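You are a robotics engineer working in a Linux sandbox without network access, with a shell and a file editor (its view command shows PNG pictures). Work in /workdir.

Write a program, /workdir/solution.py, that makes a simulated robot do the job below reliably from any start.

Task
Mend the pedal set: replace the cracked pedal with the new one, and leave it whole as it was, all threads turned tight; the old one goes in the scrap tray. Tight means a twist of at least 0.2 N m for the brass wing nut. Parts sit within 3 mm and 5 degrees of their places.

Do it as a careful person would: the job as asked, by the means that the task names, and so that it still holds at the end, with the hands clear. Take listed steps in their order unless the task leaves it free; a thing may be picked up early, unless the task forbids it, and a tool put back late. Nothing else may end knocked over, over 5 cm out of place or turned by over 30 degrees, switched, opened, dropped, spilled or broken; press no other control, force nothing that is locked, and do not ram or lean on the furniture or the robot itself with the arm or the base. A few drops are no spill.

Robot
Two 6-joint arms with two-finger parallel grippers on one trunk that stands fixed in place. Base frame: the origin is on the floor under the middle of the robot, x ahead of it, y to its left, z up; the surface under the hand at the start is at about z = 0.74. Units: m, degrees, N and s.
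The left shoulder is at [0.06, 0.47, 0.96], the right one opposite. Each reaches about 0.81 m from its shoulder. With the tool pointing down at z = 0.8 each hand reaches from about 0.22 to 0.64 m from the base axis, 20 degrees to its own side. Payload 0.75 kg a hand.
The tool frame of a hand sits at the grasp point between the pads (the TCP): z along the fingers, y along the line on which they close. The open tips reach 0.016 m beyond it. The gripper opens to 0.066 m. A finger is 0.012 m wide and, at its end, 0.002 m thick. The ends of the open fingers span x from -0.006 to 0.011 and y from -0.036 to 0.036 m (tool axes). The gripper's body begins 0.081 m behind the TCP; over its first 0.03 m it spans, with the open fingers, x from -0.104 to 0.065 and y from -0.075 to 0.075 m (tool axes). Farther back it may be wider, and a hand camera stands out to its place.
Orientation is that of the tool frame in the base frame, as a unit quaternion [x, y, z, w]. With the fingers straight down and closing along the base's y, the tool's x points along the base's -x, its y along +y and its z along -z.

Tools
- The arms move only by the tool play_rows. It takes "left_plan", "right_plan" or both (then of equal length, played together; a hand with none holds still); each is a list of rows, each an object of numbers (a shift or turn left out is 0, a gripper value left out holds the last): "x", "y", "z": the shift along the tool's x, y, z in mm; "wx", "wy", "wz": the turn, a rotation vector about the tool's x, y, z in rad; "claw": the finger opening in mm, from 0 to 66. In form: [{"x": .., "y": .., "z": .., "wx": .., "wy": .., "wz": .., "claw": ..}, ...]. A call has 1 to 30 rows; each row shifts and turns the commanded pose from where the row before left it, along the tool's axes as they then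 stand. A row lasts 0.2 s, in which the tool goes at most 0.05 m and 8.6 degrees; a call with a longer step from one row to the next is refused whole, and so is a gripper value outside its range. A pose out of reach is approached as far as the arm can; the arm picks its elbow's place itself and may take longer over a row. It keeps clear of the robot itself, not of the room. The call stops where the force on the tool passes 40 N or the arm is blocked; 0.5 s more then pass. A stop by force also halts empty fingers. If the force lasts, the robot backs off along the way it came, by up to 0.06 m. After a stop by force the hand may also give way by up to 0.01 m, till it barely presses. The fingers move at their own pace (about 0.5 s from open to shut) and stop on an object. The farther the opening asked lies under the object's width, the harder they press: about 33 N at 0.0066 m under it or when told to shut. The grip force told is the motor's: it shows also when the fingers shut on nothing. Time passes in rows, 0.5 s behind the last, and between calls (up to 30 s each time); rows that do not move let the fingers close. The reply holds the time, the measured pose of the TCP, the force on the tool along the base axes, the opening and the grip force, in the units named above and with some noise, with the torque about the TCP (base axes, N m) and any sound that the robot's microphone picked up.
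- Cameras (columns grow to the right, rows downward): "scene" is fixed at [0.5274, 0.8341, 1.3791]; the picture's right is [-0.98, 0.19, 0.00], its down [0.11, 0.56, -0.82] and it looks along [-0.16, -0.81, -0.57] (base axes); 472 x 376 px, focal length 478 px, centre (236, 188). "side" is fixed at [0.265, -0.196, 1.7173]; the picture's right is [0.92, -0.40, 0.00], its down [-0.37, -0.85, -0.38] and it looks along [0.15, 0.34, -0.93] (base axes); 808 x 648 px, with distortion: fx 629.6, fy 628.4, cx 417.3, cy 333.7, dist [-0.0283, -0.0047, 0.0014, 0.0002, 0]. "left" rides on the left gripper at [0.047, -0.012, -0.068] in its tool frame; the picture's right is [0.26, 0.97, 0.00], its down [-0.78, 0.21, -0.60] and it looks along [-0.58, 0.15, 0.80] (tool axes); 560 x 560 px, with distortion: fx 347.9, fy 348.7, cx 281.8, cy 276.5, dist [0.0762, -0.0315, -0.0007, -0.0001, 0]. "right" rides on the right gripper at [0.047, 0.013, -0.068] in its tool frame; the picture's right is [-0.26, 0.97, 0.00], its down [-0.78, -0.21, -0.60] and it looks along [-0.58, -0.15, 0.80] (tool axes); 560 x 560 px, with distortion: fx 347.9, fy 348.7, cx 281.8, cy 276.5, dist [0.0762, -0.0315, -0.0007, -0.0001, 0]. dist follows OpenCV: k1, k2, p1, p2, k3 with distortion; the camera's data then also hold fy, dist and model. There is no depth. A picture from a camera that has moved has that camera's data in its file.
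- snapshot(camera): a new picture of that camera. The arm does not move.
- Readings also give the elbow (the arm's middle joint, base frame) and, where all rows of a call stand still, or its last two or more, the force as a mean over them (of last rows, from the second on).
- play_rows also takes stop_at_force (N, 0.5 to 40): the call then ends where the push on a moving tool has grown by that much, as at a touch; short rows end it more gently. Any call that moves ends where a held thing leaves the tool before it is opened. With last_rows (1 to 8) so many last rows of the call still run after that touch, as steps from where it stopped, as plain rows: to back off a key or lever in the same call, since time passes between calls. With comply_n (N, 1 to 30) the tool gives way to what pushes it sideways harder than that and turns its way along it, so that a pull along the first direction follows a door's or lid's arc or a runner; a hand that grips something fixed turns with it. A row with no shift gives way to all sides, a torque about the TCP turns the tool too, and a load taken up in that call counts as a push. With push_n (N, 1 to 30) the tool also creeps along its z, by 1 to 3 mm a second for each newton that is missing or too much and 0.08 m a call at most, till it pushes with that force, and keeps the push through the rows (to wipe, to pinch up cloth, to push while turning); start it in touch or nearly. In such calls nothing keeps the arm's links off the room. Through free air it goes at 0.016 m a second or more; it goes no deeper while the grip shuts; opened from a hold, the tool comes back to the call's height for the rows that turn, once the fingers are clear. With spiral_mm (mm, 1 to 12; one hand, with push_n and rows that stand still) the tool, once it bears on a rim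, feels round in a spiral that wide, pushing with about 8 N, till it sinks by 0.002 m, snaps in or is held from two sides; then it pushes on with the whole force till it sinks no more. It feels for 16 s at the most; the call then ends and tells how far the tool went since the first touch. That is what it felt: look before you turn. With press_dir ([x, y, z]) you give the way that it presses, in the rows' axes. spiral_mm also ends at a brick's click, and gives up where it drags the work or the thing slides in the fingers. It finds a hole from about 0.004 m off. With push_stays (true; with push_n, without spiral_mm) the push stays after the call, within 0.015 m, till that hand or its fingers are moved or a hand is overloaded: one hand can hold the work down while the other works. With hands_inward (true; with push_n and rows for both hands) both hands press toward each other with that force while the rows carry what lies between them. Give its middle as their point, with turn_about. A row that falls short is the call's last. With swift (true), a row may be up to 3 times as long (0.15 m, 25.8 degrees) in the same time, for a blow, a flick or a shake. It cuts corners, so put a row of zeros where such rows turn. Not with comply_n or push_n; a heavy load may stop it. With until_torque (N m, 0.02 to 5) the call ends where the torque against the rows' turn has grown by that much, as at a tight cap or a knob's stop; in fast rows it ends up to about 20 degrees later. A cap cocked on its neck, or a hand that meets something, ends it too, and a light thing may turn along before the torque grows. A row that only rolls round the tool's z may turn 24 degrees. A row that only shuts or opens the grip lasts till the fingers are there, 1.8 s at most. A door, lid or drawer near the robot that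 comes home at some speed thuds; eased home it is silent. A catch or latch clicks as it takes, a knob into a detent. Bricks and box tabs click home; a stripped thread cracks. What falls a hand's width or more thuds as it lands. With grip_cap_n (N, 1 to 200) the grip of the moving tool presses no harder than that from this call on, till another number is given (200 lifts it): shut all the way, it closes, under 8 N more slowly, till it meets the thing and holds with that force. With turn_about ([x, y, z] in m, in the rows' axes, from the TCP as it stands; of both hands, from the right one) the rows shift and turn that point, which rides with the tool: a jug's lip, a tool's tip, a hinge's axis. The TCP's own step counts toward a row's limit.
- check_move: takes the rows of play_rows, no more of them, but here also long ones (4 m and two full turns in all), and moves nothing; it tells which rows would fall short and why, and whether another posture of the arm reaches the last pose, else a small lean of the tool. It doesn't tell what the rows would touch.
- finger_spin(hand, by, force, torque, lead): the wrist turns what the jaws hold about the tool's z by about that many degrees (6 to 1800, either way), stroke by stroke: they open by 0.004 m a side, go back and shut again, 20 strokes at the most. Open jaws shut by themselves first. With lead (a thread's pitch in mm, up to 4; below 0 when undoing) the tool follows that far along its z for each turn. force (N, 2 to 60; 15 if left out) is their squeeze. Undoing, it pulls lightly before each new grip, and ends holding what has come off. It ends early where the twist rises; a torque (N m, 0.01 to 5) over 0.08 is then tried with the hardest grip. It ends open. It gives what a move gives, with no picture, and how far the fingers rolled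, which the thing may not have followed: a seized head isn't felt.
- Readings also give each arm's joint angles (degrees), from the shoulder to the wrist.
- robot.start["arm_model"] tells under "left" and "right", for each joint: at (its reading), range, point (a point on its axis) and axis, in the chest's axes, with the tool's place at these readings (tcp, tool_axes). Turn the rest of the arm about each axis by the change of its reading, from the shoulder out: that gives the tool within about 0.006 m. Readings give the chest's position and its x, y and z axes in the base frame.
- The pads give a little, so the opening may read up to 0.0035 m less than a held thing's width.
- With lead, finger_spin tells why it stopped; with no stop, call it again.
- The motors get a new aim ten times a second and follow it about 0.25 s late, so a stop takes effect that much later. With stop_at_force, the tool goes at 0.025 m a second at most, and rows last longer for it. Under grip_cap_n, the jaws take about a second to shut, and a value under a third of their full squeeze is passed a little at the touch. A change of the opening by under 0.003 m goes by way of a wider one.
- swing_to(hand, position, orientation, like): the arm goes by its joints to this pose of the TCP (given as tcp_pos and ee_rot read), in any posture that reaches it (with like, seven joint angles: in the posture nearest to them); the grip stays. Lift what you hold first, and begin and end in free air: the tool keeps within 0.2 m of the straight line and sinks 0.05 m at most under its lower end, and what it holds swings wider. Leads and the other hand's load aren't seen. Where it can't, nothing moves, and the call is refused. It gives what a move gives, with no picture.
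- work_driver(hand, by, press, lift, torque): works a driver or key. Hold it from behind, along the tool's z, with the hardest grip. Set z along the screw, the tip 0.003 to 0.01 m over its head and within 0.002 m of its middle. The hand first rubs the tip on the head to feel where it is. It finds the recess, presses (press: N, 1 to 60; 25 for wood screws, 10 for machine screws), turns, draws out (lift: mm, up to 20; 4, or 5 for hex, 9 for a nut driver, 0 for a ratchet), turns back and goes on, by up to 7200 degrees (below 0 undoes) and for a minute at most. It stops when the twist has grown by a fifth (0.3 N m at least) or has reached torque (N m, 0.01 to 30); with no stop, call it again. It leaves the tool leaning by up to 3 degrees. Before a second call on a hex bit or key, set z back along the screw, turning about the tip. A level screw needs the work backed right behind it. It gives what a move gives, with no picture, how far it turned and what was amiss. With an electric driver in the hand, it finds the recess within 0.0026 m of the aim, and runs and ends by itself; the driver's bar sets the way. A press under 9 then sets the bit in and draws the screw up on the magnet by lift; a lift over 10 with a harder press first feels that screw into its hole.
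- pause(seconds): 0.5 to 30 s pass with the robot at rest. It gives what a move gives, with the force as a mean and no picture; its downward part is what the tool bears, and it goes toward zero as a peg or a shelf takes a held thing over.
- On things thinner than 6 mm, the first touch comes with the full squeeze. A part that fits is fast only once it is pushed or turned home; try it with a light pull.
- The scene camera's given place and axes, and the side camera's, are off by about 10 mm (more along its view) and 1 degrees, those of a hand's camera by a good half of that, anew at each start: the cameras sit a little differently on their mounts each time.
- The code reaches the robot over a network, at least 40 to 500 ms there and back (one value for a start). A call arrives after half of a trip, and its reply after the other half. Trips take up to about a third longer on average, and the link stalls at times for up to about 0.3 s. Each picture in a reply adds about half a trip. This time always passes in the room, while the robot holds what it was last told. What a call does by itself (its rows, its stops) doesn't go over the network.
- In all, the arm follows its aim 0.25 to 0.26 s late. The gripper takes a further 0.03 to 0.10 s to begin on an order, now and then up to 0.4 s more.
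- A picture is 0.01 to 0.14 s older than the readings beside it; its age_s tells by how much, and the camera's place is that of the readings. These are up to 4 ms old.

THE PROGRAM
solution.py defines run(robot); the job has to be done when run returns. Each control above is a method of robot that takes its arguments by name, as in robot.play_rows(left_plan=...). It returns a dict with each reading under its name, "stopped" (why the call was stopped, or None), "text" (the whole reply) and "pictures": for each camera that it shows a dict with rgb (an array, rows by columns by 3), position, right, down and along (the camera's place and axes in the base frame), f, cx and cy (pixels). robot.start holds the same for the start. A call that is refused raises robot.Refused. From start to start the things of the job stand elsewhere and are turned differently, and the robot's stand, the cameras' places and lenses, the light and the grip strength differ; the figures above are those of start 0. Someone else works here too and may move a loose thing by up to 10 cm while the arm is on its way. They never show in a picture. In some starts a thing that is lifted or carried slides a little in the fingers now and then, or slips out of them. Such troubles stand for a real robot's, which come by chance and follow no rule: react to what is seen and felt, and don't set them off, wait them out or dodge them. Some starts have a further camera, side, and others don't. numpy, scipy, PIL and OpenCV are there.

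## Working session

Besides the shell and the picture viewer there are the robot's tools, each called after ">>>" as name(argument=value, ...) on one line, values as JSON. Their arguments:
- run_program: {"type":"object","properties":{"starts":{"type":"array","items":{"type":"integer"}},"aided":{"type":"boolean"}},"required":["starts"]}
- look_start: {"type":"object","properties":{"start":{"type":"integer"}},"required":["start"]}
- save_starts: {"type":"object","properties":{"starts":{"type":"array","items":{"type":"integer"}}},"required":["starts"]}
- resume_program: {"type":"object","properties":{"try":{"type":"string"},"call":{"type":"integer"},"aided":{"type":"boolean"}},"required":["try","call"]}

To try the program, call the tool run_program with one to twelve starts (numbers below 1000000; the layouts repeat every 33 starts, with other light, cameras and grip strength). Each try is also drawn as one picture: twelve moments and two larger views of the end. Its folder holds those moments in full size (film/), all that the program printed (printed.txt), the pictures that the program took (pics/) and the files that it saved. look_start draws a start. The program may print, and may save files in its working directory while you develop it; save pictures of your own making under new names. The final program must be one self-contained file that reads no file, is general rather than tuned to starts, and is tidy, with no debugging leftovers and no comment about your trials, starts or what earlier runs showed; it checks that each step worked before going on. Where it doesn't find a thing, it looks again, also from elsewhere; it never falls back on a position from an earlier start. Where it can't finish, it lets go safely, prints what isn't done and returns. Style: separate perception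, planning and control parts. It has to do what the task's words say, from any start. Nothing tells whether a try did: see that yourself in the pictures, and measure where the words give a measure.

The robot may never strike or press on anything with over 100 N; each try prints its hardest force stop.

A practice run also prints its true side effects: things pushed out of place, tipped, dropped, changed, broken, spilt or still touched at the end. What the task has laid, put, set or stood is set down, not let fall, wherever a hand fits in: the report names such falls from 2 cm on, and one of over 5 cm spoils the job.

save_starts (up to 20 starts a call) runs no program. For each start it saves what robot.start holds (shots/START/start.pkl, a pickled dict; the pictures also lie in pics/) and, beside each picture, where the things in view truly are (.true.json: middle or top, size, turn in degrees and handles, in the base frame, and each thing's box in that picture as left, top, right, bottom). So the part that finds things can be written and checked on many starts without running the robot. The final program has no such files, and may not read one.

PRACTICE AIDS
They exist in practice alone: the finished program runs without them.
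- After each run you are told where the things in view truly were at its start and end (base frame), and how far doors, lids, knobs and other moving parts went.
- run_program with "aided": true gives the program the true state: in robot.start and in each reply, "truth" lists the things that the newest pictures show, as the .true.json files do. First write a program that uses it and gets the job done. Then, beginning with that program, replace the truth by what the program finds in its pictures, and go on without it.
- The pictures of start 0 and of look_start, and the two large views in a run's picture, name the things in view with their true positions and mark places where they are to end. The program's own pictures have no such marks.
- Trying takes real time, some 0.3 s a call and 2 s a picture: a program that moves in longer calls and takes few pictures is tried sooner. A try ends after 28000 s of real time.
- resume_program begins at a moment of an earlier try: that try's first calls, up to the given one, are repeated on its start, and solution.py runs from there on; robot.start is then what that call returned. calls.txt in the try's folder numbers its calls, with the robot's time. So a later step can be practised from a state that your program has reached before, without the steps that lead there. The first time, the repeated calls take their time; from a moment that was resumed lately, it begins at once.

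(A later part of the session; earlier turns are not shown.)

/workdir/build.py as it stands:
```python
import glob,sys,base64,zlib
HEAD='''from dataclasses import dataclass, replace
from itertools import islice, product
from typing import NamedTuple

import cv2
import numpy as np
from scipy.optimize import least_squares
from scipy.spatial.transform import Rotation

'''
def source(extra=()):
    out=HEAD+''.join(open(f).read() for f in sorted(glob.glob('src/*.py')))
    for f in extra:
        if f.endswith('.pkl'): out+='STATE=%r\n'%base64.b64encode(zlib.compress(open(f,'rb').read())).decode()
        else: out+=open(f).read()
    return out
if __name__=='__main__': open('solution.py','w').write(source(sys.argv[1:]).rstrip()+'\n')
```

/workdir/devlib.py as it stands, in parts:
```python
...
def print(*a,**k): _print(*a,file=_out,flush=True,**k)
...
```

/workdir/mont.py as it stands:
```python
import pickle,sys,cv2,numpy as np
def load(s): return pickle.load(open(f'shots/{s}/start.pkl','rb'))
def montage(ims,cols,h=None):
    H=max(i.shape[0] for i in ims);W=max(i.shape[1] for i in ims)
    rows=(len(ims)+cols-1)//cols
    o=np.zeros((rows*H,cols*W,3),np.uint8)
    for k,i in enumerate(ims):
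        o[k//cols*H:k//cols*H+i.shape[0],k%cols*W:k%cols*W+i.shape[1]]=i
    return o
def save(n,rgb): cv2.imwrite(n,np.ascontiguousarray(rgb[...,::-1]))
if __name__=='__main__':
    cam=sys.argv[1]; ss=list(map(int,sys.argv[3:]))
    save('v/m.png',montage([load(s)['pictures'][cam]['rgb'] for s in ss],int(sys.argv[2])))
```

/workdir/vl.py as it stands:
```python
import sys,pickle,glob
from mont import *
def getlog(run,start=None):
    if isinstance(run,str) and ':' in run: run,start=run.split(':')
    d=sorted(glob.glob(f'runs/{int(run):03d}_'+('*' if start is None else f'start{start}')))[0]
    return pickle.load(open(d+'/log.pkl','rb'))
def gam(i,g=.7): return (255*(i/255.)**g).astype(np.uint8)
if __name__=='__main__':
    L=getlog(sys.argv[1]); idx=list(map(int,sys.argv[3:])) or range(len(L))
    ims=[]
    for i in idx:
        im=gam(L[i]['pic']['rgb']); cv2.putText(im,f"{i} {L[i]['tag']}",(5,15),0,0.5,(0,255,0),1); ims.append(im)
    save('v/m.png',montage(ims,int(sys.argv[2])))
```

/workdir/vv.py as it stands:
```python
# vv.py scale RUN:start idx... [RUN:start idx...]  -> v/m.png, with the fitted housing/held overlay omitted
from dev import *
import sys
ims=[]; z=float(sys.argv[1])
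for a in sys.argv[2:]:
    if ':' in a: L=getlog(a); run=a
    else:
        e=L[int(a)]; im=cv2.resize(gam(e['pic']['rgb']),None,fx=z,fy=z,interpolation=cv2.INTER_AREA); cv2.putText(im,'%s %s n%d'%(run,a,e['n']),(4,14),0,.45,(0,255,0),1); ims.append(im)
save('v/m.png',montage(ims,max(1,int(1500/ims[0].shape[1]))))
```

```bash
cd /workdir && grep -n "slipped\|Dropped\|LOST" runs/0*/trace.txt | cut -c1-170 | head -30; grep -n "SLID" runs/030*/trace.txt | cut -c1-220
```

```text
runs/021_start28/trace.txt:74:    raise Stuck(f"the {name} slipped out")
runs/021_start28/trace.txt:75:<run_path>.Stuck: the bar slipped out
runs/028_start11/trace.txt:141:    raise Dropped(f"the {self.load} slipped out")
runs/028_start11/trace.txt:142:<run_path>.Dropped: the cover slipped out
runs/028_start11/trace.txt:152:<run_path>.Stuck: the cover slipped out
runs/030_start19/trace.txt:174:again: the bar has slipped away
runs/030_start19/trace.txt:176: LOST bar [0.37 0.36 0.82] [-0.33  0.01  0.08]
runs/030_start22/trace.txt:165:again: the old pedal has slipped away
runs/030_start22/trace.txt:167: LOST old pedal [ 0.51 -0.19  0.84] [0.21 0.13 0.1 ]
runs/030_start23/trace.txt:136:again: the cover has slipped away
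runs/030_start23/trace.txt:138: LOST cover [0.36 0.07 0.85] [-0.04  0.01  0.11]
runs/030_start23/trace.txt:149:<run_path>.Lost: the cover has slipped away
runs/030_start8/trace.txt:102:again: the left nut has slipped away
runs/030_start8/trace.txt:104: LOST left nut [0.39 0.32 0.84] [-0.24 -0.    0.1 ]
runs/030_start8/trace.txt:362:again: the left nut has slipped away
runs/030_start8/trace.txt:364: LOST left nut [0.4  0.17 0.82] [-0.09  0.02  0.08]
runs/030_start8/trace.txt:373:<run_path>.Lost: the left nut has slipped away
runs/030_start10/trace.txt:207:  held firm 0.47 44 [  0.67  -0.1    0.22  -2.54 -15.87  -5.5 ] slid 0.89 85 [  0.64  -0.09   0.01  -4.79 -46.66  -2.29] SLID
runs/030_start11/trace.txt:17:  held firm 0.75 44 [-0.01 -0.05  0.56  0.05 -2.72 -2.8 ] slid 0.92 56 [ -2.36  -0.36   3.88   1.71 -26.44  -9.34] SLID
runs/030_start11/trace.txt:136:  held firm 0.76 62 [-0.11 -0.15 -2.33  0.94  3.19 -6.63] slid 0.98 84 [-3.61  0.14  0.93 -1.61 -9.1   0.04] SLID
runs/030_start11/trace.txt:168:  held firm 0.49 36 [ 0.12  0.2  -2.03 -1.09  3.45 -6.64] slid 0.80 59 [-8.01 -0.11  1.19  0.56 77.38  7.28] SLID
runs/030_start11/trace.txt:181:  held firm 0.40 30 [ 0.22  0.07 -3.55 -0.84  1.45 -4.22] slid 0.80 60 [  0.41   0.    -1.1   -1.75 116.88  -0.84] SLID
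runs/030_start11/trace.txt:184:  held firm 0.43 32 [-0.12 -0.07  2.08 -0.45  0.11 -4.82] slid 0.76 53 [ 7.51  0.06 -3.68 -1.95 92.51 -5.83] SLID
runs/030_start11/trace.txt:188:  held firm 0.52 37 [ 0.16  0.02 -0.08 -0.71 -2.12  0.03] slid 0.74 55 [-6.05 -0.01  2.21  2.7  13.76  2.46] SLID
runs/030_start11/trace.txt:223:  held firm 0.35 25 [ 0.08  0.08 -4.5  -1.24  0.63 -4.14] slid 0.72 51 [  0.63   0.03  -0.69   0.88 150.51  -0.29] SLID
runs/030_start11/trace.txt:288:  held firm 0.67 50 [ 0.24 -0.03  0.12 -1.09 -8.94  1.23] slid 0.83 63 [ -0.79  -0.03   0.1   -1.16 -10.55   0.34] SLID
runs/030_start18/trace.txt:190:  held firm 0.64 49 [ 0.1  -0.01  0.35 -1.73 -1.32 -0.17] slid 0.84 65 [-4.1   0.12  0.79 -1.84  5.59 -3.82] SLID
runs/030_start18/trace.txt:205:  held firm 0.83 63 [-0.06 -0.    0.85 -0.39 -0.14  0.39] slid 0.99 77 [ -1.22   0.16   2.43  -0.91 -11.06   5.34] SLID
runs/030_start19/trace.txt:149:  held firm 0.57 33 [-0.12 -0.11 -0.5  -0.2  -0.46  0.84] slid 0.76 35 [  5.     0.03  -1.35   0.09 -15.05  -2.18] SLID
runs/030_start19/trace.txt:164:  held firm 0.61 28 [-0.    0.01 -0.3   0.57 -1.51  1.28] slid 0.81 47 [ -5.3    0.2    0.8    0.27 -16.51  -9.8 ] SLID
runs/030_start19/trace.txt:195:  held firm 0.36 24 [-0.07 -0.1  -0.31  0.23 -1.17  4.19] slid 0.87 58 [ -1.64  -0.25  -6.88  -0.2  163.01 -12.48] SLID
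runs/030_start19/trace.txt:198:  held firm 0.33 22 [-0.02  0.09  1.82  1.89 -0.65  9.97] slid 0.90 57 [  1.48  -0.12  -1.95   1.22 174.32   2.09] SLID
runs/030_start19/trace.txt:200:  held firm 0.26 16 [ 0.01  0.17 -2.41 -0.13  0.06  0.57] slid 0.94 60 [ -6.55   0.     3.26   4.85 178.27   7.18] SLID
runs/030_start19/trace.txt:202:  held firm 0.19 12 [-0.05 -0.07 -0.43  3.7  -2.85  3.53] slid 0.82 51 [  1.27   0.29  -1.37  16.64 164.49  15.25] SLID
runs/030_start19/trace.txt:204:  held firm 0.27 17 [ 0.    0.05 -0.04 -0.8  -1.51 -0.73] slid 0.48 29 [ -6.97   0.03  -1.27   1.92 106.94   1.42] SLID
runs/030_start19/trace.txt:206:  held firm 0.26 16 [-0.    0.08 -0.7  -0.9  -1.07 -0.57] slid 0.46 29 [ -5.1   -0.13   4.82  -3.02 -65.62  -3.07] SLID
runs/030_start19/trace.txt:211:  held firm 0.29 18 [ 0.02  0.12 -0.12 -1.92 -0.07 -0.98] slid 0.46 28 [-6.92 -0.05 -0.79 -5.24 92.27 -3.74] SLID
runs/030_start19/trace.txt:215:  held firm 0.44 27 [-0.03  0.07 -2.22  1.99 -3.4   1.79] slid 0.80 51 [-4.09 -0.02  4.78  7.08 92.16  5.15] SLID
runs/030_start19/trace.txt:217:  held firm 0.33 22 [0.05 0.1  2.76 4.61 7.4  3.39] slid 0.72 46 [-0.84 -0.15  0.5   2.06 48.69  0.54] SLID
runs/030_start22/trace.txt:24:  held firm 0.53 40 [ -0.53   0.04   6.78  -0.83   2.79 -11.28] slid 0.69 54 [-5.82 -0.18  9.97  1.25 41.86 -3.8 ] SLID
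runs/030_start22/trace.txt:26:  held firm 0.68 53 [ 0.1  -0.14 -0.12  1.81 -3.84 -1.58] slid 0.84 65 [  6.55  -0.15  -2.17  -0.25 -20.48  -3.23] SLID
runs/030_start22/trace.txt:144:  held firm 0.29 28 [  0.58  -0.15   0.67  -2.83 -14.33  -3.97] slid 0.53 49 [ 4.41  0.03  0.18  1.05 28.47  5.19] SLID
runs/030_start25/trace.txt:196:  held firm 0.57 46 [ 0.02 -0.01 -3.53 -0.09 -4.6  -3.79] slid 0.95 76 [  0.55  -0.04  -0.34   0.1  -69.31  -4.84] SLID
runs/030_start8/trace.txt:198:  held firm 0.64 42 [ 0.06  0.22 -1.47  0.13  4.25 -6.96] slid 0.85 58 [-0.63 -0.07  0.2  -0.47 48.6   4.55] SLID
runs/030_start8/trace.txt:330:  held firm 0.69 68 [-0.06  0.01  5.6  -0.48 -1.47  0.99] slid 0.93 92 [-0.26  0.02  5.72  0.02  6.01  1.06] SLID
runs/030_start8/trace.txt:349:  held firm 0.43 26 [ -0.07  -0.09  -1.55   2.93  12.23 394.69] slid 0.62 40 [-7.39  0.07  2.    2.51 44.96 54.23] SLID
runs/030_start8/trace.txt:350:  held firm 0.30 19 [  0.59  -0.1    0.2   -0.59  -1.01 -18.65] slid 0.50 31 [  7.04   0.1   -5.82  -1.5    7.57 -12.63] SLID
```

```bash
cd /workdir && grep -v "stroke\|width\|  at \|above\|down " runs/030_start8/trace.txt | cut -c1-150 | sed -n '12,140p'
```

```text
CHECKPOINT 1 call 42
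== arrange call 42 t 96 cpu 13
 draw right [-0.06  0.   -0.    0.    0.35  0.  ] [ 0.55 -0.1 ] -103.03026881635736
  recheck new pedal [ 0.84 -1.87 -1.02]
  reach new pedal [-0.94 -0.35  1.17  3.95 -3.57  0.53]
   slide [-2.06 -0.23  0.46  2.27 -0.34 -1.27] [12.4 15.4 -0.8] [-0.17 -0.42  0.79  0.06 -0.41 -0.11] 0.0165
   slide [-0.05  0.67  0.38 -0.   -0.16  2.23] [11.6 14.2 -1.2] [-0.12 -0.43  0.83  0.04 -0.39  0.11] 0.0165
 seek new pedal True (array([ 551.55, -100.66]), '-105.7', '1.00')
 stage to [ 0.52 -0.31] -100.0 [-0.    0.   -0.   -0.    0.17  0.  ]
  recheck new pedal [ 0.05 -0.67  0.94]
  reach new pedal [ 0.38  0.28 -0.87 -0.35  0.57  3.47]
  held firm 0.70 44 [ 0.42  0.05 -0.09  2.25  0.11 -1.39] slid 0.71 44 [ 0.91  0.09 -0.29  2.44 -6.53 -2.83] 
   ease [-0.46  0.12  9.94] [15.1 12.8 -7.8]
  held firm 0.71 44 [ 0.22  0.04 -0.07  2.19 -0.84 -0.36] slid 0.74 46 [  0.55   0.     0.62   2.48 -13.55  -3.03] 
   ease [-2.85 -2.75  6.65] [ 8.9  7.5 -9.2]
  held firm 0.71 44 [ 0.07  0.03 -0.01  1.63  0.72 -0.16] slid 0.74 46 [ 0.21  0.06 -0.13  2.2  -3.02 -0.75] 
  held firm 0.90 57 [ 0.1  -0.01  0.21  0.59 -2.76 -0.72] slid 0.89 54 [  0.25   0.02   0.2    1.22 -10.64  -2.19] 
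  lay new pedal [ 1.9   0.61  0.47  0.01 -5.22 -8.31] [-0.8 -2.1  0.8]
 seek new pedal True (array([ 518.94, -309.07]), '-100.5', '1.00')
 route gap 0.091150396 11 left
  track share 0.93 n 106 [ 0.13 -0.21 -0.55] [0.32 0.33 1.49]
  reach housing [-1.51  1.43 -3.58 -4.09 -0.86  3.93]
again: the fingers do not get round the housing
 route gap 0.091150396 11 left
  track share 0.95 n 107 [0.19 0.07 0.35] [0.32 0.33 1.51]
  reach housing [-0.23  0.55 -0.58 -4.1  -0.86  0.  ]
   slide [-13.23  19.82   0.48  16.75  -2.92  40.96] [ 25.2 -11.6  -5.1] [ 2.1  -0.61  1.26  0.5   0.14 -0.27] 0.0418
   slide [-6.47  5.26  0.35  8.8   8.95  6.93] [20.5 -8.1 -4.7] [ 2.6  -0.53  1.09  1.27  0.25 -0.38] 0.0419
   slide [ -0.18  -2.92   0.61   1.45   2.18 -11.5 ] [18.8 -8.1 -5.2] [ 2.39 -0.24  0.58  1.43  0.45 -0.09] 0.0419
   slide [-2.16  2.01  0.6  -0.02 -2.02 11.87] [9.5 3.1 2.7] [ 2.78  0.33  0.58  1.41  0.66 -0.27] 0.0417
   slide [-6.65  4.31  0.72  7.41 13.38 -0.82] [ 0.7 14.1  5.1] [ 3.16  0.48  0.32  2.33  0.51 -0.21] 0.0417
  dragged 0.79 68 [  1.19  -0.94  -0.7   -7.38 -13.4   -3.17]
  slid housing [-5.47  3.37  0.72  0.    0.   -3.99] [ 0.7 14.1  5.1] 0.0417 0.03594980700789307
  dragged 0.81 70 [ 0.84  0.49 -0.33  8.39 -5.76 -9.83]
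  slid housing [ -5.56   4.19   0.33   0.     0.   -10.91] [-0.6 18.5  7.3] 0.0421 0.04342670770716394
  dragged 0.80 69 [ 0.72 -0.76 -0.25  5.49 -0.1  -0.89]
  slid housing [ 4.83 -6.58  0.24 -0.    0.    2.41] [ 0.4 15.   5.3] 0.042 0.038709189964543256
  dragged 0.81 68 [ -2.15   1.52   0.07   0.16   5.72 -22.36]
  slid housing [ -2.08   1.63  -0.06  -0.     0.   -36.9 ] [ 1.  15.5  4.5] 0.0423 0.03960613275841315
  dragged 0.81 70 [ -0.93  -0.16   0.95   1.11  -1.56 -39.27]
  slid housing [ -1.34   0.51  -0.95   0.    -0.   -30.91] [ 2.4 16.9  4.4] 0.0429 0.04044474512433491
  track share 0.98 n 109 [-0.57  0.41  1.82] [0.32 0.33 1.54]
 housing off [ -1.9    0.93   0.     0.     0.   -29.09]
 seek housing True (array([382.91,  79.99]), '-91.5', '0.77')
  offsets 6 [ 1.19  0.1   0.38 -4.36 -0.03 -1.46] [ 1.19 -0.11  0.73 -4.37 -0.14 -1.41] [0.01 0.09 0.15 0.04 0.07 0.09] [0.85 0.95 0.97 0.95 0.89 0.91
CHECKPOINT 2 call 155
== choose_spots call 155 t 296 cpu 24
 seek housing True (array([381.79,  82.75]), '-91.5', '0.84')
 spots 0.011 [('cover', array([0.44, 0.29]), 180), ('bar', array([0.61, 0.25]), -90), ('left nut', array([0.38, 0.4 ]), -90), ('right nut', array([ 0.
CHECKPOINT 3 call 165
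== take_off_leftnut call 165 t 328 cpu 26
  track share 0.92 n 54 [ 0.23 -0.76 -1.79] [0.35 0.4  1.68]
  seated nut 0.95 75 [-0.21 -0.19 -0.89]
  reach left nut [-0.23  0.42  0.29  0.36 -2.01 -0.76]
  pull [ 1.   -0.4   6.19] [-0.4  0.2 -5.6]
  held firm 0.91 41 [ 0.04 -0.06  1.28 -0.6  -1.14 12.59] slid 0.91 41 [ 0.04 -0.06  1.3  -0.62 -1.96 13.25] 
again: the left nut has slipped away
CHECKPOINT drop264 call 264
 LOST left nut [0.39 0.32 0.84] [-0.24 -0.    0.1 ]
  [268] heard: thud
 seek left nut True (array([323.27, 317.  ]), '1.7', '1.00')
  recheck left nut [  4.51  -0.69 -12.22]
  reach left nut [ 0.37 -0.89  0.06  0.89 -3.74  2.44]
  held firm 0.43 26 [ 0.4   0.02 -0.74  0.5  -0.33 72.82] slid 0.57 38 [   4.5     0.03    1.75   -0.38 -102.75    2.68] 
  held firm 0.43 25 [  0.83   0.04  -1.1   -0.08  -1.06 -20.7 ] slid 0.53 35 [   6.1    -0.21    5.5     5.63 -117.51  -89.74] 
  lay left nut [-0.37 -0.23  1.46 -3.04  5.34 -3.6 ] [-7.7  3.3  9.3]
CHECKPOINT 4 call 287
== take_off_rightnut call 287 t 549 cpu 29
  track share 1.00 n 36 [ 4.2   0.4  17.58] [0.37 0.41 2.28]
  seated nut 0.76 65 [ -0.07   0.17 -12.07]
  reach right nut [-0.05 -2.3   1.3   6.54 -2.56  0.45]
  pull [ 1.87  1.39 10.61] [ 1.7  1.1 -3.5]
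  held firm 0.85 55 [ -0.48   0.09  -2.63   1.43 -10.26   8.72] slid 0.85 55 [ -0.54   0.1   -2.56   1.73 -13.87   9.33] 
  held firm 0.75 49 [-0.1   0.05  0.14  0.67 -6.03  4.87] slid 0.78 45 [-1.78  0.03  0.74  0.77 85.43 26.94] 
  lay right nut [-0.88  0.09  0.2  -0.96  2.67 -1.92] [-6.5 -8.4  5.4]
CHECKPOINT 5 call 429
== take_off_cover call 429 t 779 cpu 31
  track share 1.00 n 111 [ -1.78  -3.32 -39.54] [0.32 0.33 1.53]
  reach cover [-0.43 -0.17 -0.78 -0.06 -2.02 -2.97]
  held firm 0.87 84 [-0.4  -0.01 -1.12 -0.93  0.79  0.16] slid 0.92 89 [-0.74 -0.01 -1.2  -0.77 -1.63  0.49] 
   ease [ 0.76 -0.92  8.97] [ 10.9 -12.9  -6. ]
  held firm 0.90 87 [-0.17 -0.01 -0.05 -0.69 -0.68  0.36] slid 0.93 90 [-0.4  -0.   -0.05 -0.09 -2.78  0.69] 
  held firm 0.93 90 [-0.08  0.02  0.    1.26 -0.75 -0.1 ] slid 0.93 90 [-0.36  0.03  0.25  0.19 -2.85  0.72] 
  lay cover [-0.61  0.37 -0.23  1.83  2.97  0.54] [-4.9  2.7  1.2]
CHECKPOINT 6 call 459
== take_off_bar call 459 t 827 cpu 32
  track share 0.76 n 186 [ 0.21 -0.09  0.31] [0.32 0.34 1.32]
  reach bar [ 0.4   0.62  0.37 -2.85  0.81  0.2 ]
  held firm 0.95 77 [-0.44  0.17  0.92 -3.46 -9.26  7.76] slid 0.99 82 [-4.84  0.21  1.12 -2.44 -4.4   5.77] 
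  held firm 0.88 67 [-0.2  -0.05 -1.7   0.53  3.36 -2.17] slid 1.00 81 [-4.83 -0.04 -1.14 -0.47 19.46 -6.12] 
  lay bar [ 2.5   1.86  1.78  9.74 -3.83 -0.66] [ 6.7 -2.9  1.2]
CHECKPOINT 7 call 486
== scrap_pedal call 486 t 868 cpu 33
 seek tray True (array([ 547.99, -218.41]), '-9.3', '1.00')
 seek housing True (array([380.33,  75.86]), '-92.3', '0.75')
  track share 0.77 n 74 [-0.19 -1.8   2.3 ] [0.34 0.34 1.41]
  reach old pedal [ 0.14  0.71  0.29 -1.89 -2.85  5.31]
  held firm 0.64 42 [ 0.32  0.11 -2.27  0.06 -6.43 -3.41] slid 0.69 38 [  6.17   0.15  -0.97   0.44 -34.3   -2.94] 
  held firm 0.60 40 [-0.04 -0.09 -0.98  0.14  4.35 -2.29] slid 0.58 39 [ 0.01 -0.1  -0.92  0.2   6.83 -1.9 ] 
  below 0.9628948687949189 23505
  held firm 0.37 25 [ 0.04 -0.05  1.94  0.41  0.05  1.26] slid 0.35 23 [  0.34  -0.07   1.02   0.32 -27.11   1.45] 
  lay old pedal [ 1.33  0.31 -0.57 -2.97 -6.03  1.98] [-9.7 -4.5  1.3]
CHECKPOINT 8 call 515
== put_in_newpedal call 515 t 919 cpu 35
 seek housing True (array([380.01,  75.69]), '-92.2', '0.84')
 seek new pedal True (array([ 519.73, -311.67]), '-99.8', '1.00')
  recheck new pedal [ 0.22  0.26 -6.56]
  reach new pedal [ 0.81 -0.43  0.32 -2.17  4.18  5.75]
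  held firm 0.78 53 [ 0.05  0.14  0.35  2.34 -7.56 -5.43] slid 0.75 51 [ -0.09   0.14   0.24   1.64 -11.84  -5.63] 
   ease [1.34 0.2  9.14] [13.8  5.1 -7.1]
  held firm 0.72 49 [-0.02  0.02  0.26  0.67 -4.36 -2.59] slid 0.71 48 [-0.13  0.01  0.38  0.87 -8.4  -3.23] 
  held firm 0.74 50 [ 0.06 -0.01 -0.05  0.22 -2.75 -0.01] slid 0.85 62 [-5.81 -0.04 -0.   -0.15 14.75  3.67] 
  aim track share 0.86 n 42 [-0.15 -1.28  0.24] [0.34 0.34 1.41]
  held firm 0.64 42 [ 0.06  0.22 -1.47  0.13  4.25 -6.96] slid 0.85 58 [-0.63 -0.07  0.2  -0.47 48.6   4.55] SLID
   ends [-7.2  -1.42] [-10.5 -16.8  -2.8]
  held firm 0.71 48 [ 0.18 -0.03  0.19  0.49 -4.5   2.88] slid 0.79 53 [  0.62   0.04  -0.1   -0.07 -25.46  -3.03] 
   home [1.5  1.07 1.02 1.48 0.63 1.53]
CHECKPOINT 9 call 559
== put_in_bar call 559 t 986 cpu 38
 seek housing True (array([377.9 ,  80.34]), '-92.9', '0.78')
 seek bar True (array([607.84, 251.06]), '-89.5', '1.00')
  recheck bar [-0.46  0.33  0.67]
  reach bar [ 0.11  0.61  0.07 -1.79  0.6  -4.32]
  held firm 0.92 68 [-0.06  0.    0.11 -0.32  0.29  3.53] slid 0.93 68 [-0.04 -0.    0.12 -0.36  0.46  3.51] 
  held firm 0.95 71 [-0.22  0.17  2.06 -2.43 -8.84  6.13] slid 0.97 78 [ -1.82   0.21   2.12  -1.23 -12.21   6.39] 
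  aim track share 0.79 n 65 [ 0.28 -0.1   1.26] [0.34 0.35 1.62]
  held firm 0.97 72 [-0.04  0.16 -0.06 -1.19  7.11  3.61] slid 0.99 76 [-1.33  0.14  0.1  -0.95 17.24  1.96] 
   ends [-10.4   -9.51] [0.6 0.1 3.6]
  held firm 0.84 64 [-0.02  0.04 -0.38 -0.52 -1.26 -2.36] slid 0.89 65 [ 1.3   0.05 -0.44 -0.21 -8.16 -0.82] 
```

```bash
cd /workdir && python3 - <<'E'
from vl import getlog
L=getlog('30:8')
for i,e in enumerate(L):
    if 'leftnut' in e['tag']: print(i,e['n'],e['tag'],end=' | ')
E
grep -v "stroke\|width" runs/030_start8/trace.txt | cut -c1-150 | sed -n '/== put_in_cover/,$p' | head -90
```

```text
44 168 take_off_leftnut | 45 263 take_off_leftnut | 46 269 take_off_leftnut | 47 272 take_off_leftnut | 48 281 take_off_leftnut | 49 283 take_off_leftnut | 101 889 fasten_leftnut | 102 891 fasten_leftnut | 103 894 fasten_leftnut | 104 907 fasten_leftnut | 105 909 fasten_leftnut | 106 919 fasten_leftnut | 107 924 fasten_leftnut | 108 929 fasten_leftnut | 109 931 fasten_leftnut | 110 933 fasten_leftnut | 111 935 fasten_leftnut | 112 938 fasten_leftnut | 113 941 fasten_leftnut | 114 942 fasten_leftnut | 115 943 fasten_leftnut | == put_in_cover call 591 t 1043 cpu 41
 seek housing True (array([378.45,  79.6 ]), '-92.8', '0.78')
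 seek cover True (array([439.67, 292.15]), '-179.7', '0.93')
  recheck cover [-0.27  0.11 -1.49]
  reach cover [ 0.19  0.36  0.02 -2.67  0.3   2.02]
  held firm 0.25 24 [-0.02  0.02  0.75  0.09 -2.94  4.39] slid 0.37 36 [ 5.06  0.1   0.73 -0.23 97.51  1.22] 
  held firm 0.36 35 [ 0.16 -0.04 -0.08 -1.35 -2.47  0.31] slid 0.37 36 [-7.16 -0.   -0.12 -0.12 -2.48 -0.41] 
   above [-0.78 -1.04  2.2  -1.26  3.39  0.32]
     at [ 0.89  1.19 -0.6   8.69 -3.61 -2.5 ] [ 0.6 -3.4  5.8]
     at [ 2.06  1.83 -0.41  3.04 -6.49  5.97] [  9.3 -12.7  -1.3]
   above [ 0.65 -0.53  3.2  -2.64 -0.86  0.31]
     at [ 1.83  0.32 -0.61  3.05 -6.48 -2.51] [-1.5  0.6  7.9]
     at [ 1.51  0.71 -0.6   5.86 -3.64  0.32] [  7.2 -10.4   0.2]
   above [-0.07  0.23  3.09 -2.62 -3.69 -2.51]
     at [ 1.01  3.18 -0.7   5.86 -6.47  5.98] [ 3.2 -1.   6. ]
     at [ 0.19  2.31 -0.5   7.26 -2.21  0.33] [  9.2 -10.9  -1.6]
   above [-1.66  0.51  2.9  -1.27  3.39  5.97]
     at [-0.7   0.41 -0.5   2.99  2.    3.14] [ 1.8 -1.6  7.6]
     at [ 1.68  2.37 -0.71  4.48 -7.88 -2.51] [  8.9 -10.5  -0.7]
   above [-0.46  0.73  3.4   0.16  1.98  0.32]
     at [ 1.56  1.67 -0.5   4.43 -2.23  0.32] [ 3.7 -3.9  6.7]
     at [ 1.1   0.93 -0.81  7.29 -7.87  3.15] [  7.6 -10.3  -1.7]
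   above [-0.4  -0.28  3.5  -2.64 -0.86  0.31]
     at [ 1.36  0.91 -0.5   5.87 -3.63 -2.5 ] [-2.   3.3  2.3]
     at [ 1.13  0.44 -0.91  4.46 -5.06  0.32] [ 5.7 -6.2 -4.8]
   above [ 0.47 -0.22  2.9   0.18  1.99 -5.33]
     at [ 1.84  0.93 -0.81  5.88 -6.46 -2.51] [-3.   4.8  3.3]
     at [ 1.93  1.02 -0.81  3.07 -9.31  0.31] [  9.6 -13.7  -1.3]
   above [-0.83 -0.65  1.51 -1.26  3.39  0.32]
     at [ 1.    0.18 -1.01  3.05 -6.48  0.32] [-4.8  5.   2.1]
     at [ 1.73  1.93 -0.8   8.72 -6.44 -8.15] [  8.4 -11.2  -0.1]
   ease [-0.54  0.77  7.5 ] [ 2.4 -2.6 -9.2]
  held firm 0.32 31 [ 0.12 -0.05 -0.22  0.04  1.49 -2.96] slid 0.40 39 [ -3.19  -0.05   2.85   3.01 120.34  -1.87] 
   ease [-0.1   0.1   8.69] [ 0.9  0.  -9.6]
  held firm 0.36 35 [ 0.01  0.01  0.06  1.23 -2.19 -2.39] slid 0.42 41 [ 1.44 -0.01 -0.03  0.82 -8.21 -1.75] 
  held firm 0.36 35 [ 0.05 -0.02 -0.01 -0.37 -0.53 -1.25] slid 0.41 40 [ -2.49  -0.05   2.67   0.91 120.1    0.43] 
   above [ 0.5   1.66  3.18  3.9   0.39 -1.55]
     at [ 0.6   0.4  -0.72  2.49 -3.86  1.27] [ 3.9 -5.6  8. ]
     at [ 1.14  0.78 -0.62  1.09 -5.28 -1.56] [  8.1 -11.5  -1.7]
   above [-0.32 -0.48  2.78 -1.78  3.2   1.26]
     at [  2.52   1.63   0.37   6.77 -13.74  -1.54] [ 0.6 -2.3  0.8]
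     at [-0.18  1.22 -0.22  3.9  -2.44 -1.55] [  9.7 -12.   -4.1]
   above [ 0.07  0.14  2.08  3.9   0.39 -1.55]
     at [ 0.89  1.21 -0.43  8.16 -9.5   1.28] [-2.7  4.   0.6]
     at [ 1.39  1.04 -0.52 -0.32 -6.7  -1.56] [  9.4 -12.1  -3. ]
   above [ 0.85  0.26  4.77  1.07 -5.28  4.1 ]
     at [ 1.8   0.36 -0.63 -0.31 -6.7  -5.87] [-0.4 -0.4  7.9]
     at [ 2.04  0.83 -0.82  6.75 -5.26 -1.55] [  7.6 -11.8   0.2]
   above [-0.41 -0.73  1.78 -0.35  1.79 -1.56]
     at [ 0.76  0.02 -0.82  2.49 -1.03 -1.56] [ 1.3 -0.7  9.3]
     at [  1.62  -0.01  -0.83   3.92 -10.93   4.1 ] [ 6.9 -8.1  0.6]
   above [ 0.04 -0.36  2.98 -1.76  3.2  -4.39]
     at [ 0.91  1.83 -0.72  8.14 -1.02  1.28] [-0.4  1.   6.2]
     at [ 1.12  1.42 -0.63  2.51 -9.52  1.27] [ 2.8 -2.9 -3. ]
   above [-0.21  0.22  3.58 -1.76  0.37 -1.56]
     at [  3.02   3.81   0.17  13.84 -15.13  -1.53] [ 1.3 -1.4  0.9]
     at [ 0.38  0.65 -0.62  6.72 -2.44  4.1 ] [ 10.2 -12.7  -5. ]
   above [-0.32 -0.03  2.98 -0.36  1.79  1.27]
     at [ 1.86  2.01 -0.62  3.91 -5.27  1.27] [ 0.7 -1.3  5.2]
     at [ 1.6   0.89 -0.82  3.9  -5.27  4.1 ] [  8.8 -12.7  -3.6]
   ease [0.51 0.31 8.5 ] [-2.7  3.1 -9.2]
  held firm 0.31 30 [ 0.12 -0.03 -0.1  -0.56 -1.54 -0.06] slid 0.37 36 [  0.02  -0.01  -0.2    0.32 -10.86  -1.  ] 
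  held firm 0.34 33 [-0.02 -0.02  0.02 -0.33  0.14 -0.28] slid 0.37 36 [ -4.95  -0.02  -1.06  -1.18 -87.     2.22] 
   above [-0.05  0.5   3.36  4.41  0.37  4.44]
     at [ 0.76  0.52 -0.64  4.45 -8.11 -1.22] [-1.5  0.1  3.1]
     at [ 0.84  3.15 -0.73  7.27 -2.44 -4.03] [  8.8 -11.7  -3.2]
   above [-0.12 -0.41  3.56 -1.23  0.36 -1.23]
     at [ 1.54  2.12 -0.74  5.85 -3.86 -1.21] [-0.1  0.3  3.5]
     at [ 1.4   0.7  -0.74  3.02 -6.7   4.43] [ 10.  -12.9  -3.2]
   above [-0.5   0.52  3.26  0.19 -1.05 -1.22]
     at [ 0.35  0.91 -0.74 10.12 -8.1  -2.68] [ 2.4 -1.   3.4]
     at [ 1.79 -0.23 -0.54 -1.22 -5.3   1.59] [  8.2 -10.1  -2.2]
   above [ 2.14  0.79  1.86  1.61 -5.29  1.6 ]
     at [ 1.    0.59 -0.74  5.86 -3.86 -1.21] [ 2.7 -3.8  6.4]
     at [ 1.34  0.45 -0.54 -1.23 -2.47  1.59] [  8.4 -11.7  -3. ]
   above [ 1.22 -0.04  2.96  1.62 -2.45 -4.04]
     at [ 1.01  0.05 -0.64  1.61 -2.46 -1.22] [ 2.7 -3.6  4.8]
     at [ 0.14 -0.6  -0.64  1.62 -5.29 -1.23] [ 4.9 -7.6 -4.9]
   above [-1.77  0.86  2.57  0.17  1.78  1.6 ]
     at [ 0.76  1.83 -0.84  7.28 -8.1  -1.21] [ 2.7 -2.1  4.7]
     at [ 1.23  1.19 -0.64 -2.62 -6.71 -1.24] [  9.2 -11.2  -1.9]
   above [-0.22  0.48  2.96  1.6  -2.46  1.6 ]
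     at [-0.62  1.73 -0.53  5.83  1.8  -1.21] [ 1.5 -0.6  2.2]
     at [-0.49 -0.24 -0.64 -1.23 -5.3   4.42] [ 5.5 -6.8 -4.9]
   above [ 2.1  -0.26  4.16  0.22 -6.7  -4.04]
     at [ 1.15  1.   -0.64  5.86 -6.69 -1.21] [ 1.4 -2.9  4.5]
     at [-0.32  0.04 -0.23  3.01  1.79 -1.22] [ 2.5 -4.3 -4.9]
   ease [ 2.46 -0.48 10.39] [ 3.4 -2.8 -9.4]
  held firm 0.31 30 [ 0.03 -0.06  0.04 -1.95 -0.02  0.33] slid 0.37 36 [ -3.14  -0.01   3.38   1.15 115.47  -0.58] 
  held firm 0.29 28 [ 0.02  0.01 -0.12  1.72  1.18 -1.15] slid 0.34 33 [ -6.96   0.1    3.92   0.98 128.16  -0.61] 
```

```bash
cd /workdir && cat > t35.py <<'E'
from dev import *
import sys
run=sys.argv[1]; L=getlog(run)
for i,e in enumerate(L):
    if sys.argv[2] in e['tag']: print(i,e['n'],end=' | ')
E
python3 t35.py 30:8 put_in_cover; python3 vv.py 0.66 30:8 46 47 48 49 81 82 83 84 104 105 109 110; grep -v "stroke\|width\|  at \|above\|down " runs/030_start8/trace.txt | cut -c1-150 | sed -n '/does not go in/,$p' | head -50
```

```text
81 594 | 82 596 | 83 599 | 84 609 | 85 611 | 86 689 | 87 691 | 88 692 | 89 761 | 90 762 | 91 843 | 92 846 | 93 852 | 94 854 | 95 856 | 96 859 | 97 870 | 98 872 | 99 880 | 100 885 | again: the cover does not go in
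 seek housing True (array([378.28,  79.71]), '-92.9', '0.78')
 seek cover True (array([408.92, 290.97]), '-179.9', '0.83')
 seek cover True (array([409.2 , 290.94]), '-179.9', '0.87')
  recheck cover [ 0.09  0.48 -1.23]
  reach cover [-0.4  -0.9  -0.16  1.34  0.37  2.07]
  held firm 0.85 83 [-0.11 -0.    0.23 -1.61  2.19 -0.72] slid 0.87 85 [-0.26  0.01  0.34 -0.72  1.58 -0.45] 
  held firm 0.69 68 [-0.06  0.01  5.6  -0.48 -1.47  0.99] slid 0.93 92 [-0.26  0.02  5.72  0.02  6.01  1.06] SLID
  held firm 0.93 92 [ 0.07  0.02 -0.06  1.14 -1.71 -0.11] slid 0.95 94 [ 0.03  0.03 -0.07  1.23 -2.01 -0.1 ] 
   ends [-7.3  -7.82] [ 10.3 -12.5  -6.5]
  held firm 0.81 79 [ 0.12 -0.14 -0.43 -7.97 -1.83 -1.19] slid 0.83 82 [ 0.12 -0.11 -0.39 -7.94 -2.19 -1.38] 
   home [-0.69  1.    0.04 -0.46  1.    1.26]
CHECKPOINT 11 call 887
== fasten_leftnut call 887 t 1521 cpu 51
 seek housing True (array([378.13,  80.78]), '-92.7', '0.78')
 seek left nut True (array([375.52, 408.06]), '-83.1', '1.00')
  recheck left nut [ -3.49   0.96 -56.63]
  reach left nut [ 0.29 -0.51 -0.55 -0.66 -0.23 -1.27]
  held firm 0.43 26 [ -0.07  -0.09  -1.55   2.93  12.23 394.69] slid 0.62 40 [-7.39  0.07  2.    2.51 44.96 54.23] SLID
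  held firm 0.30 19 [  0.59  -0.1    0.2   -0.59  -1.01 -18.65] slid 0.50 31 [  7.04   0.1   -5.82  -1.5    7.57 -12.63] SLID
  aim track share 0.97 n 37 [ 0.09 -0.94  0.66] [0.35 0.39 2.02]
  stud 0.14 0.97 [ 0.8 -0.8  0. ]
  held firm 0.52 32 [  0.46  -0.27   0.32  -2.29  -5.33 -45.29] slid 0.61 39 [  4.83   0.39   2.75   2.45 -15.46  54.27] 
   home [ 0.22 -3.59 -0.59]
  track share 1.00 n 45 [-0.61 -0.91 -1.21] [0.38 0.4  1.98]
  seated nut 0.40 34 [ -2.52  -2.44 189.76]
again: the left nut has slipped away
CHECKPOINT drop924 call 924
 LOST left nut [0.4  0.17 0.82] [-0.09  0.02  0.08]
 seek left nut True None
 seek left nut False None
 seek left nut False None
 seek left nut False None
UT or self.nut_as_known(arm, view, name)
                                                      ~~~~~~~~~~~~~~~~~^^^^^^^^^^^^^^^^^
  File "solution.py", line 1674, in nut_as_known
    raise Lost(arm, name, guess)
<run_path>.Lost: the left nut has slipped away


Traceback (most recent call last):
  File "solution.py", line 2345, in run
    J.attempt(step,*a); J.k+=1; checkpoint(R,J,str(J.k))
    ~~~~~~~~~^^^^^^^^^
  File "solution.py", line 2046, in attempt
    self.hands.find_again(trouble.arm, trouble.name, trouble.last)
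    ~~~~~~~~~~~~~~~~~~~~~^^^^^^^^^^^^^^^^^^^^^^^^^^^^^^^^^^^^^^^^^
  File "solution.py", line 1789, in find_again
    self.seek(arm, name)
    ~~~~~~~~~^^^^^^^^^^^
```

View /workdir/v/m.png

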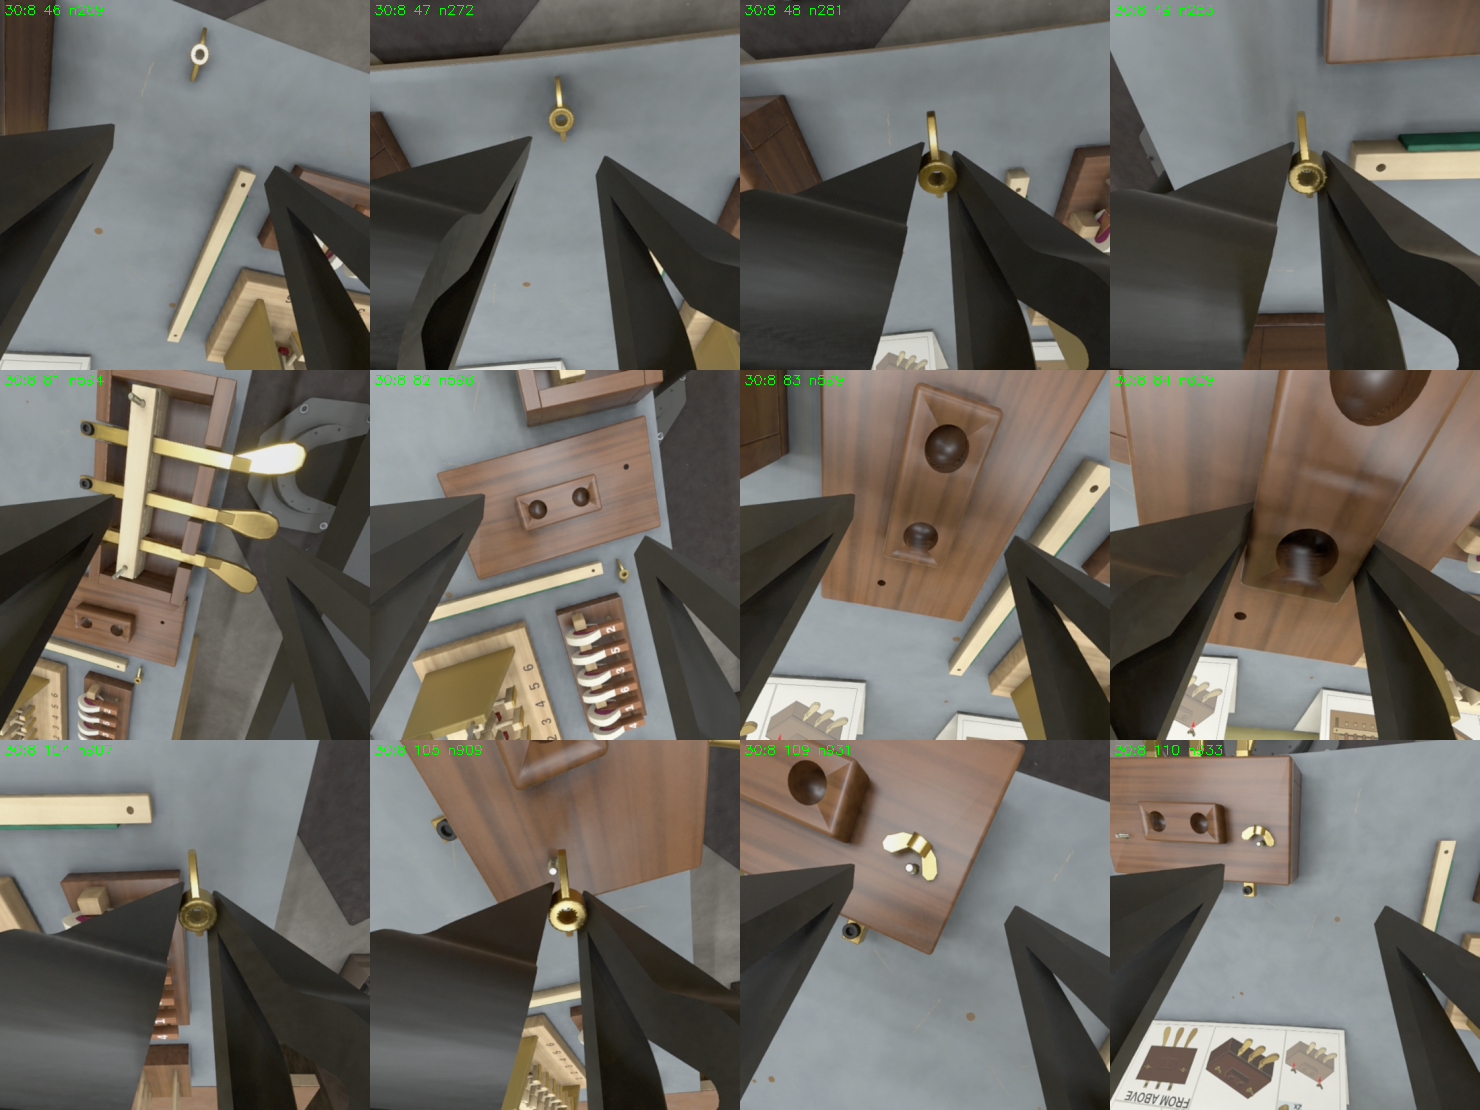

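```bash
cd /workdir && cp -r src src_bak6 && cat > t36.py <<'E'
from dev import *
import sys
for run,a,b in (('30:8',46,48),('30:8',107,116),('30:23',43,50),('30:22',58,70),('30:19',50,60)):
    L=getlog(run); print(run,len(L),[(i,L[i]['n'],L[i]['tag'][:12]) for i in range(a,min(b,len(L)))])
t=json.load(open('shots/0/pics/000_side.true.json')) if glob.glob('shots/0/pics/000_side.true.json') else None
print(str(t)[:900])
E
python3 t36.py; sed -n '160,185p' runs/030_start22/trace.txt | cut -c1-150; sed -n '172,182p' runs/030_start19/trace.txt | cut -c1-150; ls runs/030*/state_drop*
```

```text
30:8 116 [(46, 269, 'take_off_lef'), (47, 272, 'take_off_lef')]
30:8 116 [(107, 924, 'fasten_leftn'), (108, 929, 'fasten_leftn'), (109, 931, 'fasten_leftn'), (110, 933, 'fasten_leftn'), (111, 935, 'fasten_leftn'), (112, 938, 'fasten_leftn'), (113, 941, 'fasten_leftn'), (114, 942, 'fasten_leftn'), (115, 943, 'fasten_leftn')]
30:23 53 [(43, 344, 'take_off_cov'), (44, 354, 'take_off_cov'), (45, 360, 'take_off_cov'), (46, 362, 'take_off_cov'), (47, 364, 'take_off_cov'), (48, 366, 'take_off_cov'), (49, 368, 'take_off_cov')]
30:22 123 [(58, 491, 'scrap_pedal'), (59, 494, 'scrap_pedal'), (60, 505, 'scrap_pedal'), (61, 507, 'scrap_pedal'), (62, 509, 'scrap_pedal'), (63, 512, 'scrap_pedal'), (64, 524, 'scrap_pedal'), (65, 526, 'scrap_pedal'), (66, 528, 'scrap_pedal'), (67, 530, 'scrap_pedal'), (68, 537, 'put_in_newpe'), (69, 539, 'put_in_newpe')]
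30:19 82 [(50, 399, 'put_in_newpe'), (51, 402, 'put_in_newpe'), (52, 409, 'put_in_newpe'), (53, 411, 'put_in_newpe'), (54, 413, 'put_in_newpe'), (55, 421, 'put_in_newpe'), (56, 431, 'put_in_newpe'), (57, 438, 'put_in_bar'), (58, 440, 'put_in_bar'), (59, 443, 'put_in_bar')]
{'time_s': 0.0, 'things': [{'name': 'pedal housing', 'centre': [0.452, 0.285, 0.783], 'size': [0.25, 0.136, 0.086], 'yaw': -80.0, 'tilt': 0, 'foot_top_z': [0.74, 0.825], 'box': [330, 195, 479, 322]}, {'name': 'left pedal', 'centre': [0.411, 0.345, 0.779], 'size': [0.051, 0.246, 0.021], 'yaw': -80.0, 'tilt': 0, 'foot_top_z': [0.769, 0.79], 'box': [301, 199, 430, 272]}, {'name': 'middle pedal', 'centre': [0.423, 0.28, 0.779], 'size': [0.038, 0.246, 0.021], 'yaw': -80.0, 'tilt': 0, 'foot_top_z': [0.769, 0.79], 'box': [325, 223, 450, 301]}, {'name': 'new pedal', 'centre': [0.591, 0.002, 0.75], 'size': [0.051, 0.246, 0.021], 'yaw': 20.0, 'tilt': 0, 'foot_top_z': [0.74, 0.761], 'box': [490, 321, 614, 426]}, {'name': 'housing cover', 'centre': [0.452, 0.285, 0.815], 'size': [0.25, 0.135, 0.038], 'yaw': -80.0, 'tilt': 0, 'foot_top_z': [0.796, 0.834], 'box': [329, 174, 479, 312]}, {'name': 'brass
  width 0.0158
  held firm 0.79 61 [  0.41   0.01  -1.18  -0.01 -10.06   2.18] slid 0.77 59 [  0.41  -0.02  -0.5   -0.37 -17.52   2.74] 
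   ease [-0.46  0.69  9.07] [10.7 15.4 -7.2]
  held firm 0.75 58 [ 0.07 -0.    0.6  -0.29 -4.49  1.3 ] slid 0.75 58 [-0.01 -0.    0.64 -0.18 -6.91  1.34] 
  [482] heard: thud stopped in row 11 (right hand): the held thing left the tool; the commanded pose is now the measured one
again: the old pedal has slipped away
CHECKPOINT drop482 call 482
 LOST old pedal [ 0.51 -0.19  0.84] [0.21 0.13 0.1 ]
 seek old pedal True (array([ 446.76, -122.38]), '-93.7', '0.94')
 seek tray True (array([ 531.48, -253.5 ]), '-0.1', '1.00')
 seek housing True (array([380.32,  25.4 ]), '-90.4', '0.86')
  recheck old pedal [-0.54 -0.14 -2.19]
  reach old pedal [ 2.01 -3.16 -2.31  9.85 12.22 -1.61]
again: the fingers do not get round the old pedal
 seek tray True (array([ 530.21, -253.36]), '-0.2', '1.00')
 seek housing True (array([379.57,  48.49]), '-87.7', '0.84')
 seek housing True (array([379.63,  48.29]), '-87.7', '0.91')
  recheck old pedal [-0.25  0.15  0.04]
  reach old pedal [-0.3  -0.4  -0.   -0.17  0.26 -1.6 ]
  width 0.016
  held firm 0.66 51 [ 0.2   0.04 -0.5   0.3  -8.63 -2.51] slid 0.65 50 [  0.1    0.04  -0.47   0.49 -13.18  -2.78] 
   ease [ 0.3  -0.91  9.4 ] [ 8.5  9.9 -8.3]
  held firm 0.69 53 [ 0.    0.01 -0.03  0.2  -2.58 -0.73] slid 0.68 52 [-0.08  0.01 -0.03  0.21 -4.4  -0.96] 
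  held firm 0.56 43 [-0.06  0.02 -0.19  0.37  0.69  0.22] slid 0.56 43 [-0.1   0.02 -0.2   0.37  0.71  0.22] 
  below 0.9692771544156935 25558
  held firm 0.49 38 [-0.01 -0.01  0.22  0.03 -0.96 -0.3 ] slid 0.50 38 [-0.03 -0.    0.14 -0.1  -3.31 -0.84] 
  width 0.0229
  [448] stopped in row 10 (left hand): the held thing left the tool; the commanded pose is now the measured one
again: the bar has slipped away
CHECKPOINT drop448 call 448
 LOST bar [0.37 0.36 0.82] [-0.33  0.01  0.08]
 seek bar True (array([368.8 , 358.37]), '176.8', '1.00')
 seek housing True (array([353.61,  23.17]), '-92.2', '0.95')
 seek bar True (array([369.25, 358.02]), '176.8', '1.00')
  recheck bar [-2.36 -0.86  1.29]
  reach bar [ 0.22  0.4   0.5  -4.42  1.09 -2.03]
  width 0.0229
runs/030_start19/state_drop448.pkl
runs/030_start22/state_drop482.pkl
runs/030_start23/state_drop355.pkl
runs/030_start8/state_drop264.pkl
runs/030_start8/state_drop924.pkl
```

```bash
cd /workdir && python3 vv.py 0.88 30:23 45 46 47 30:8 108 109 110
```

```text
(no output)
```

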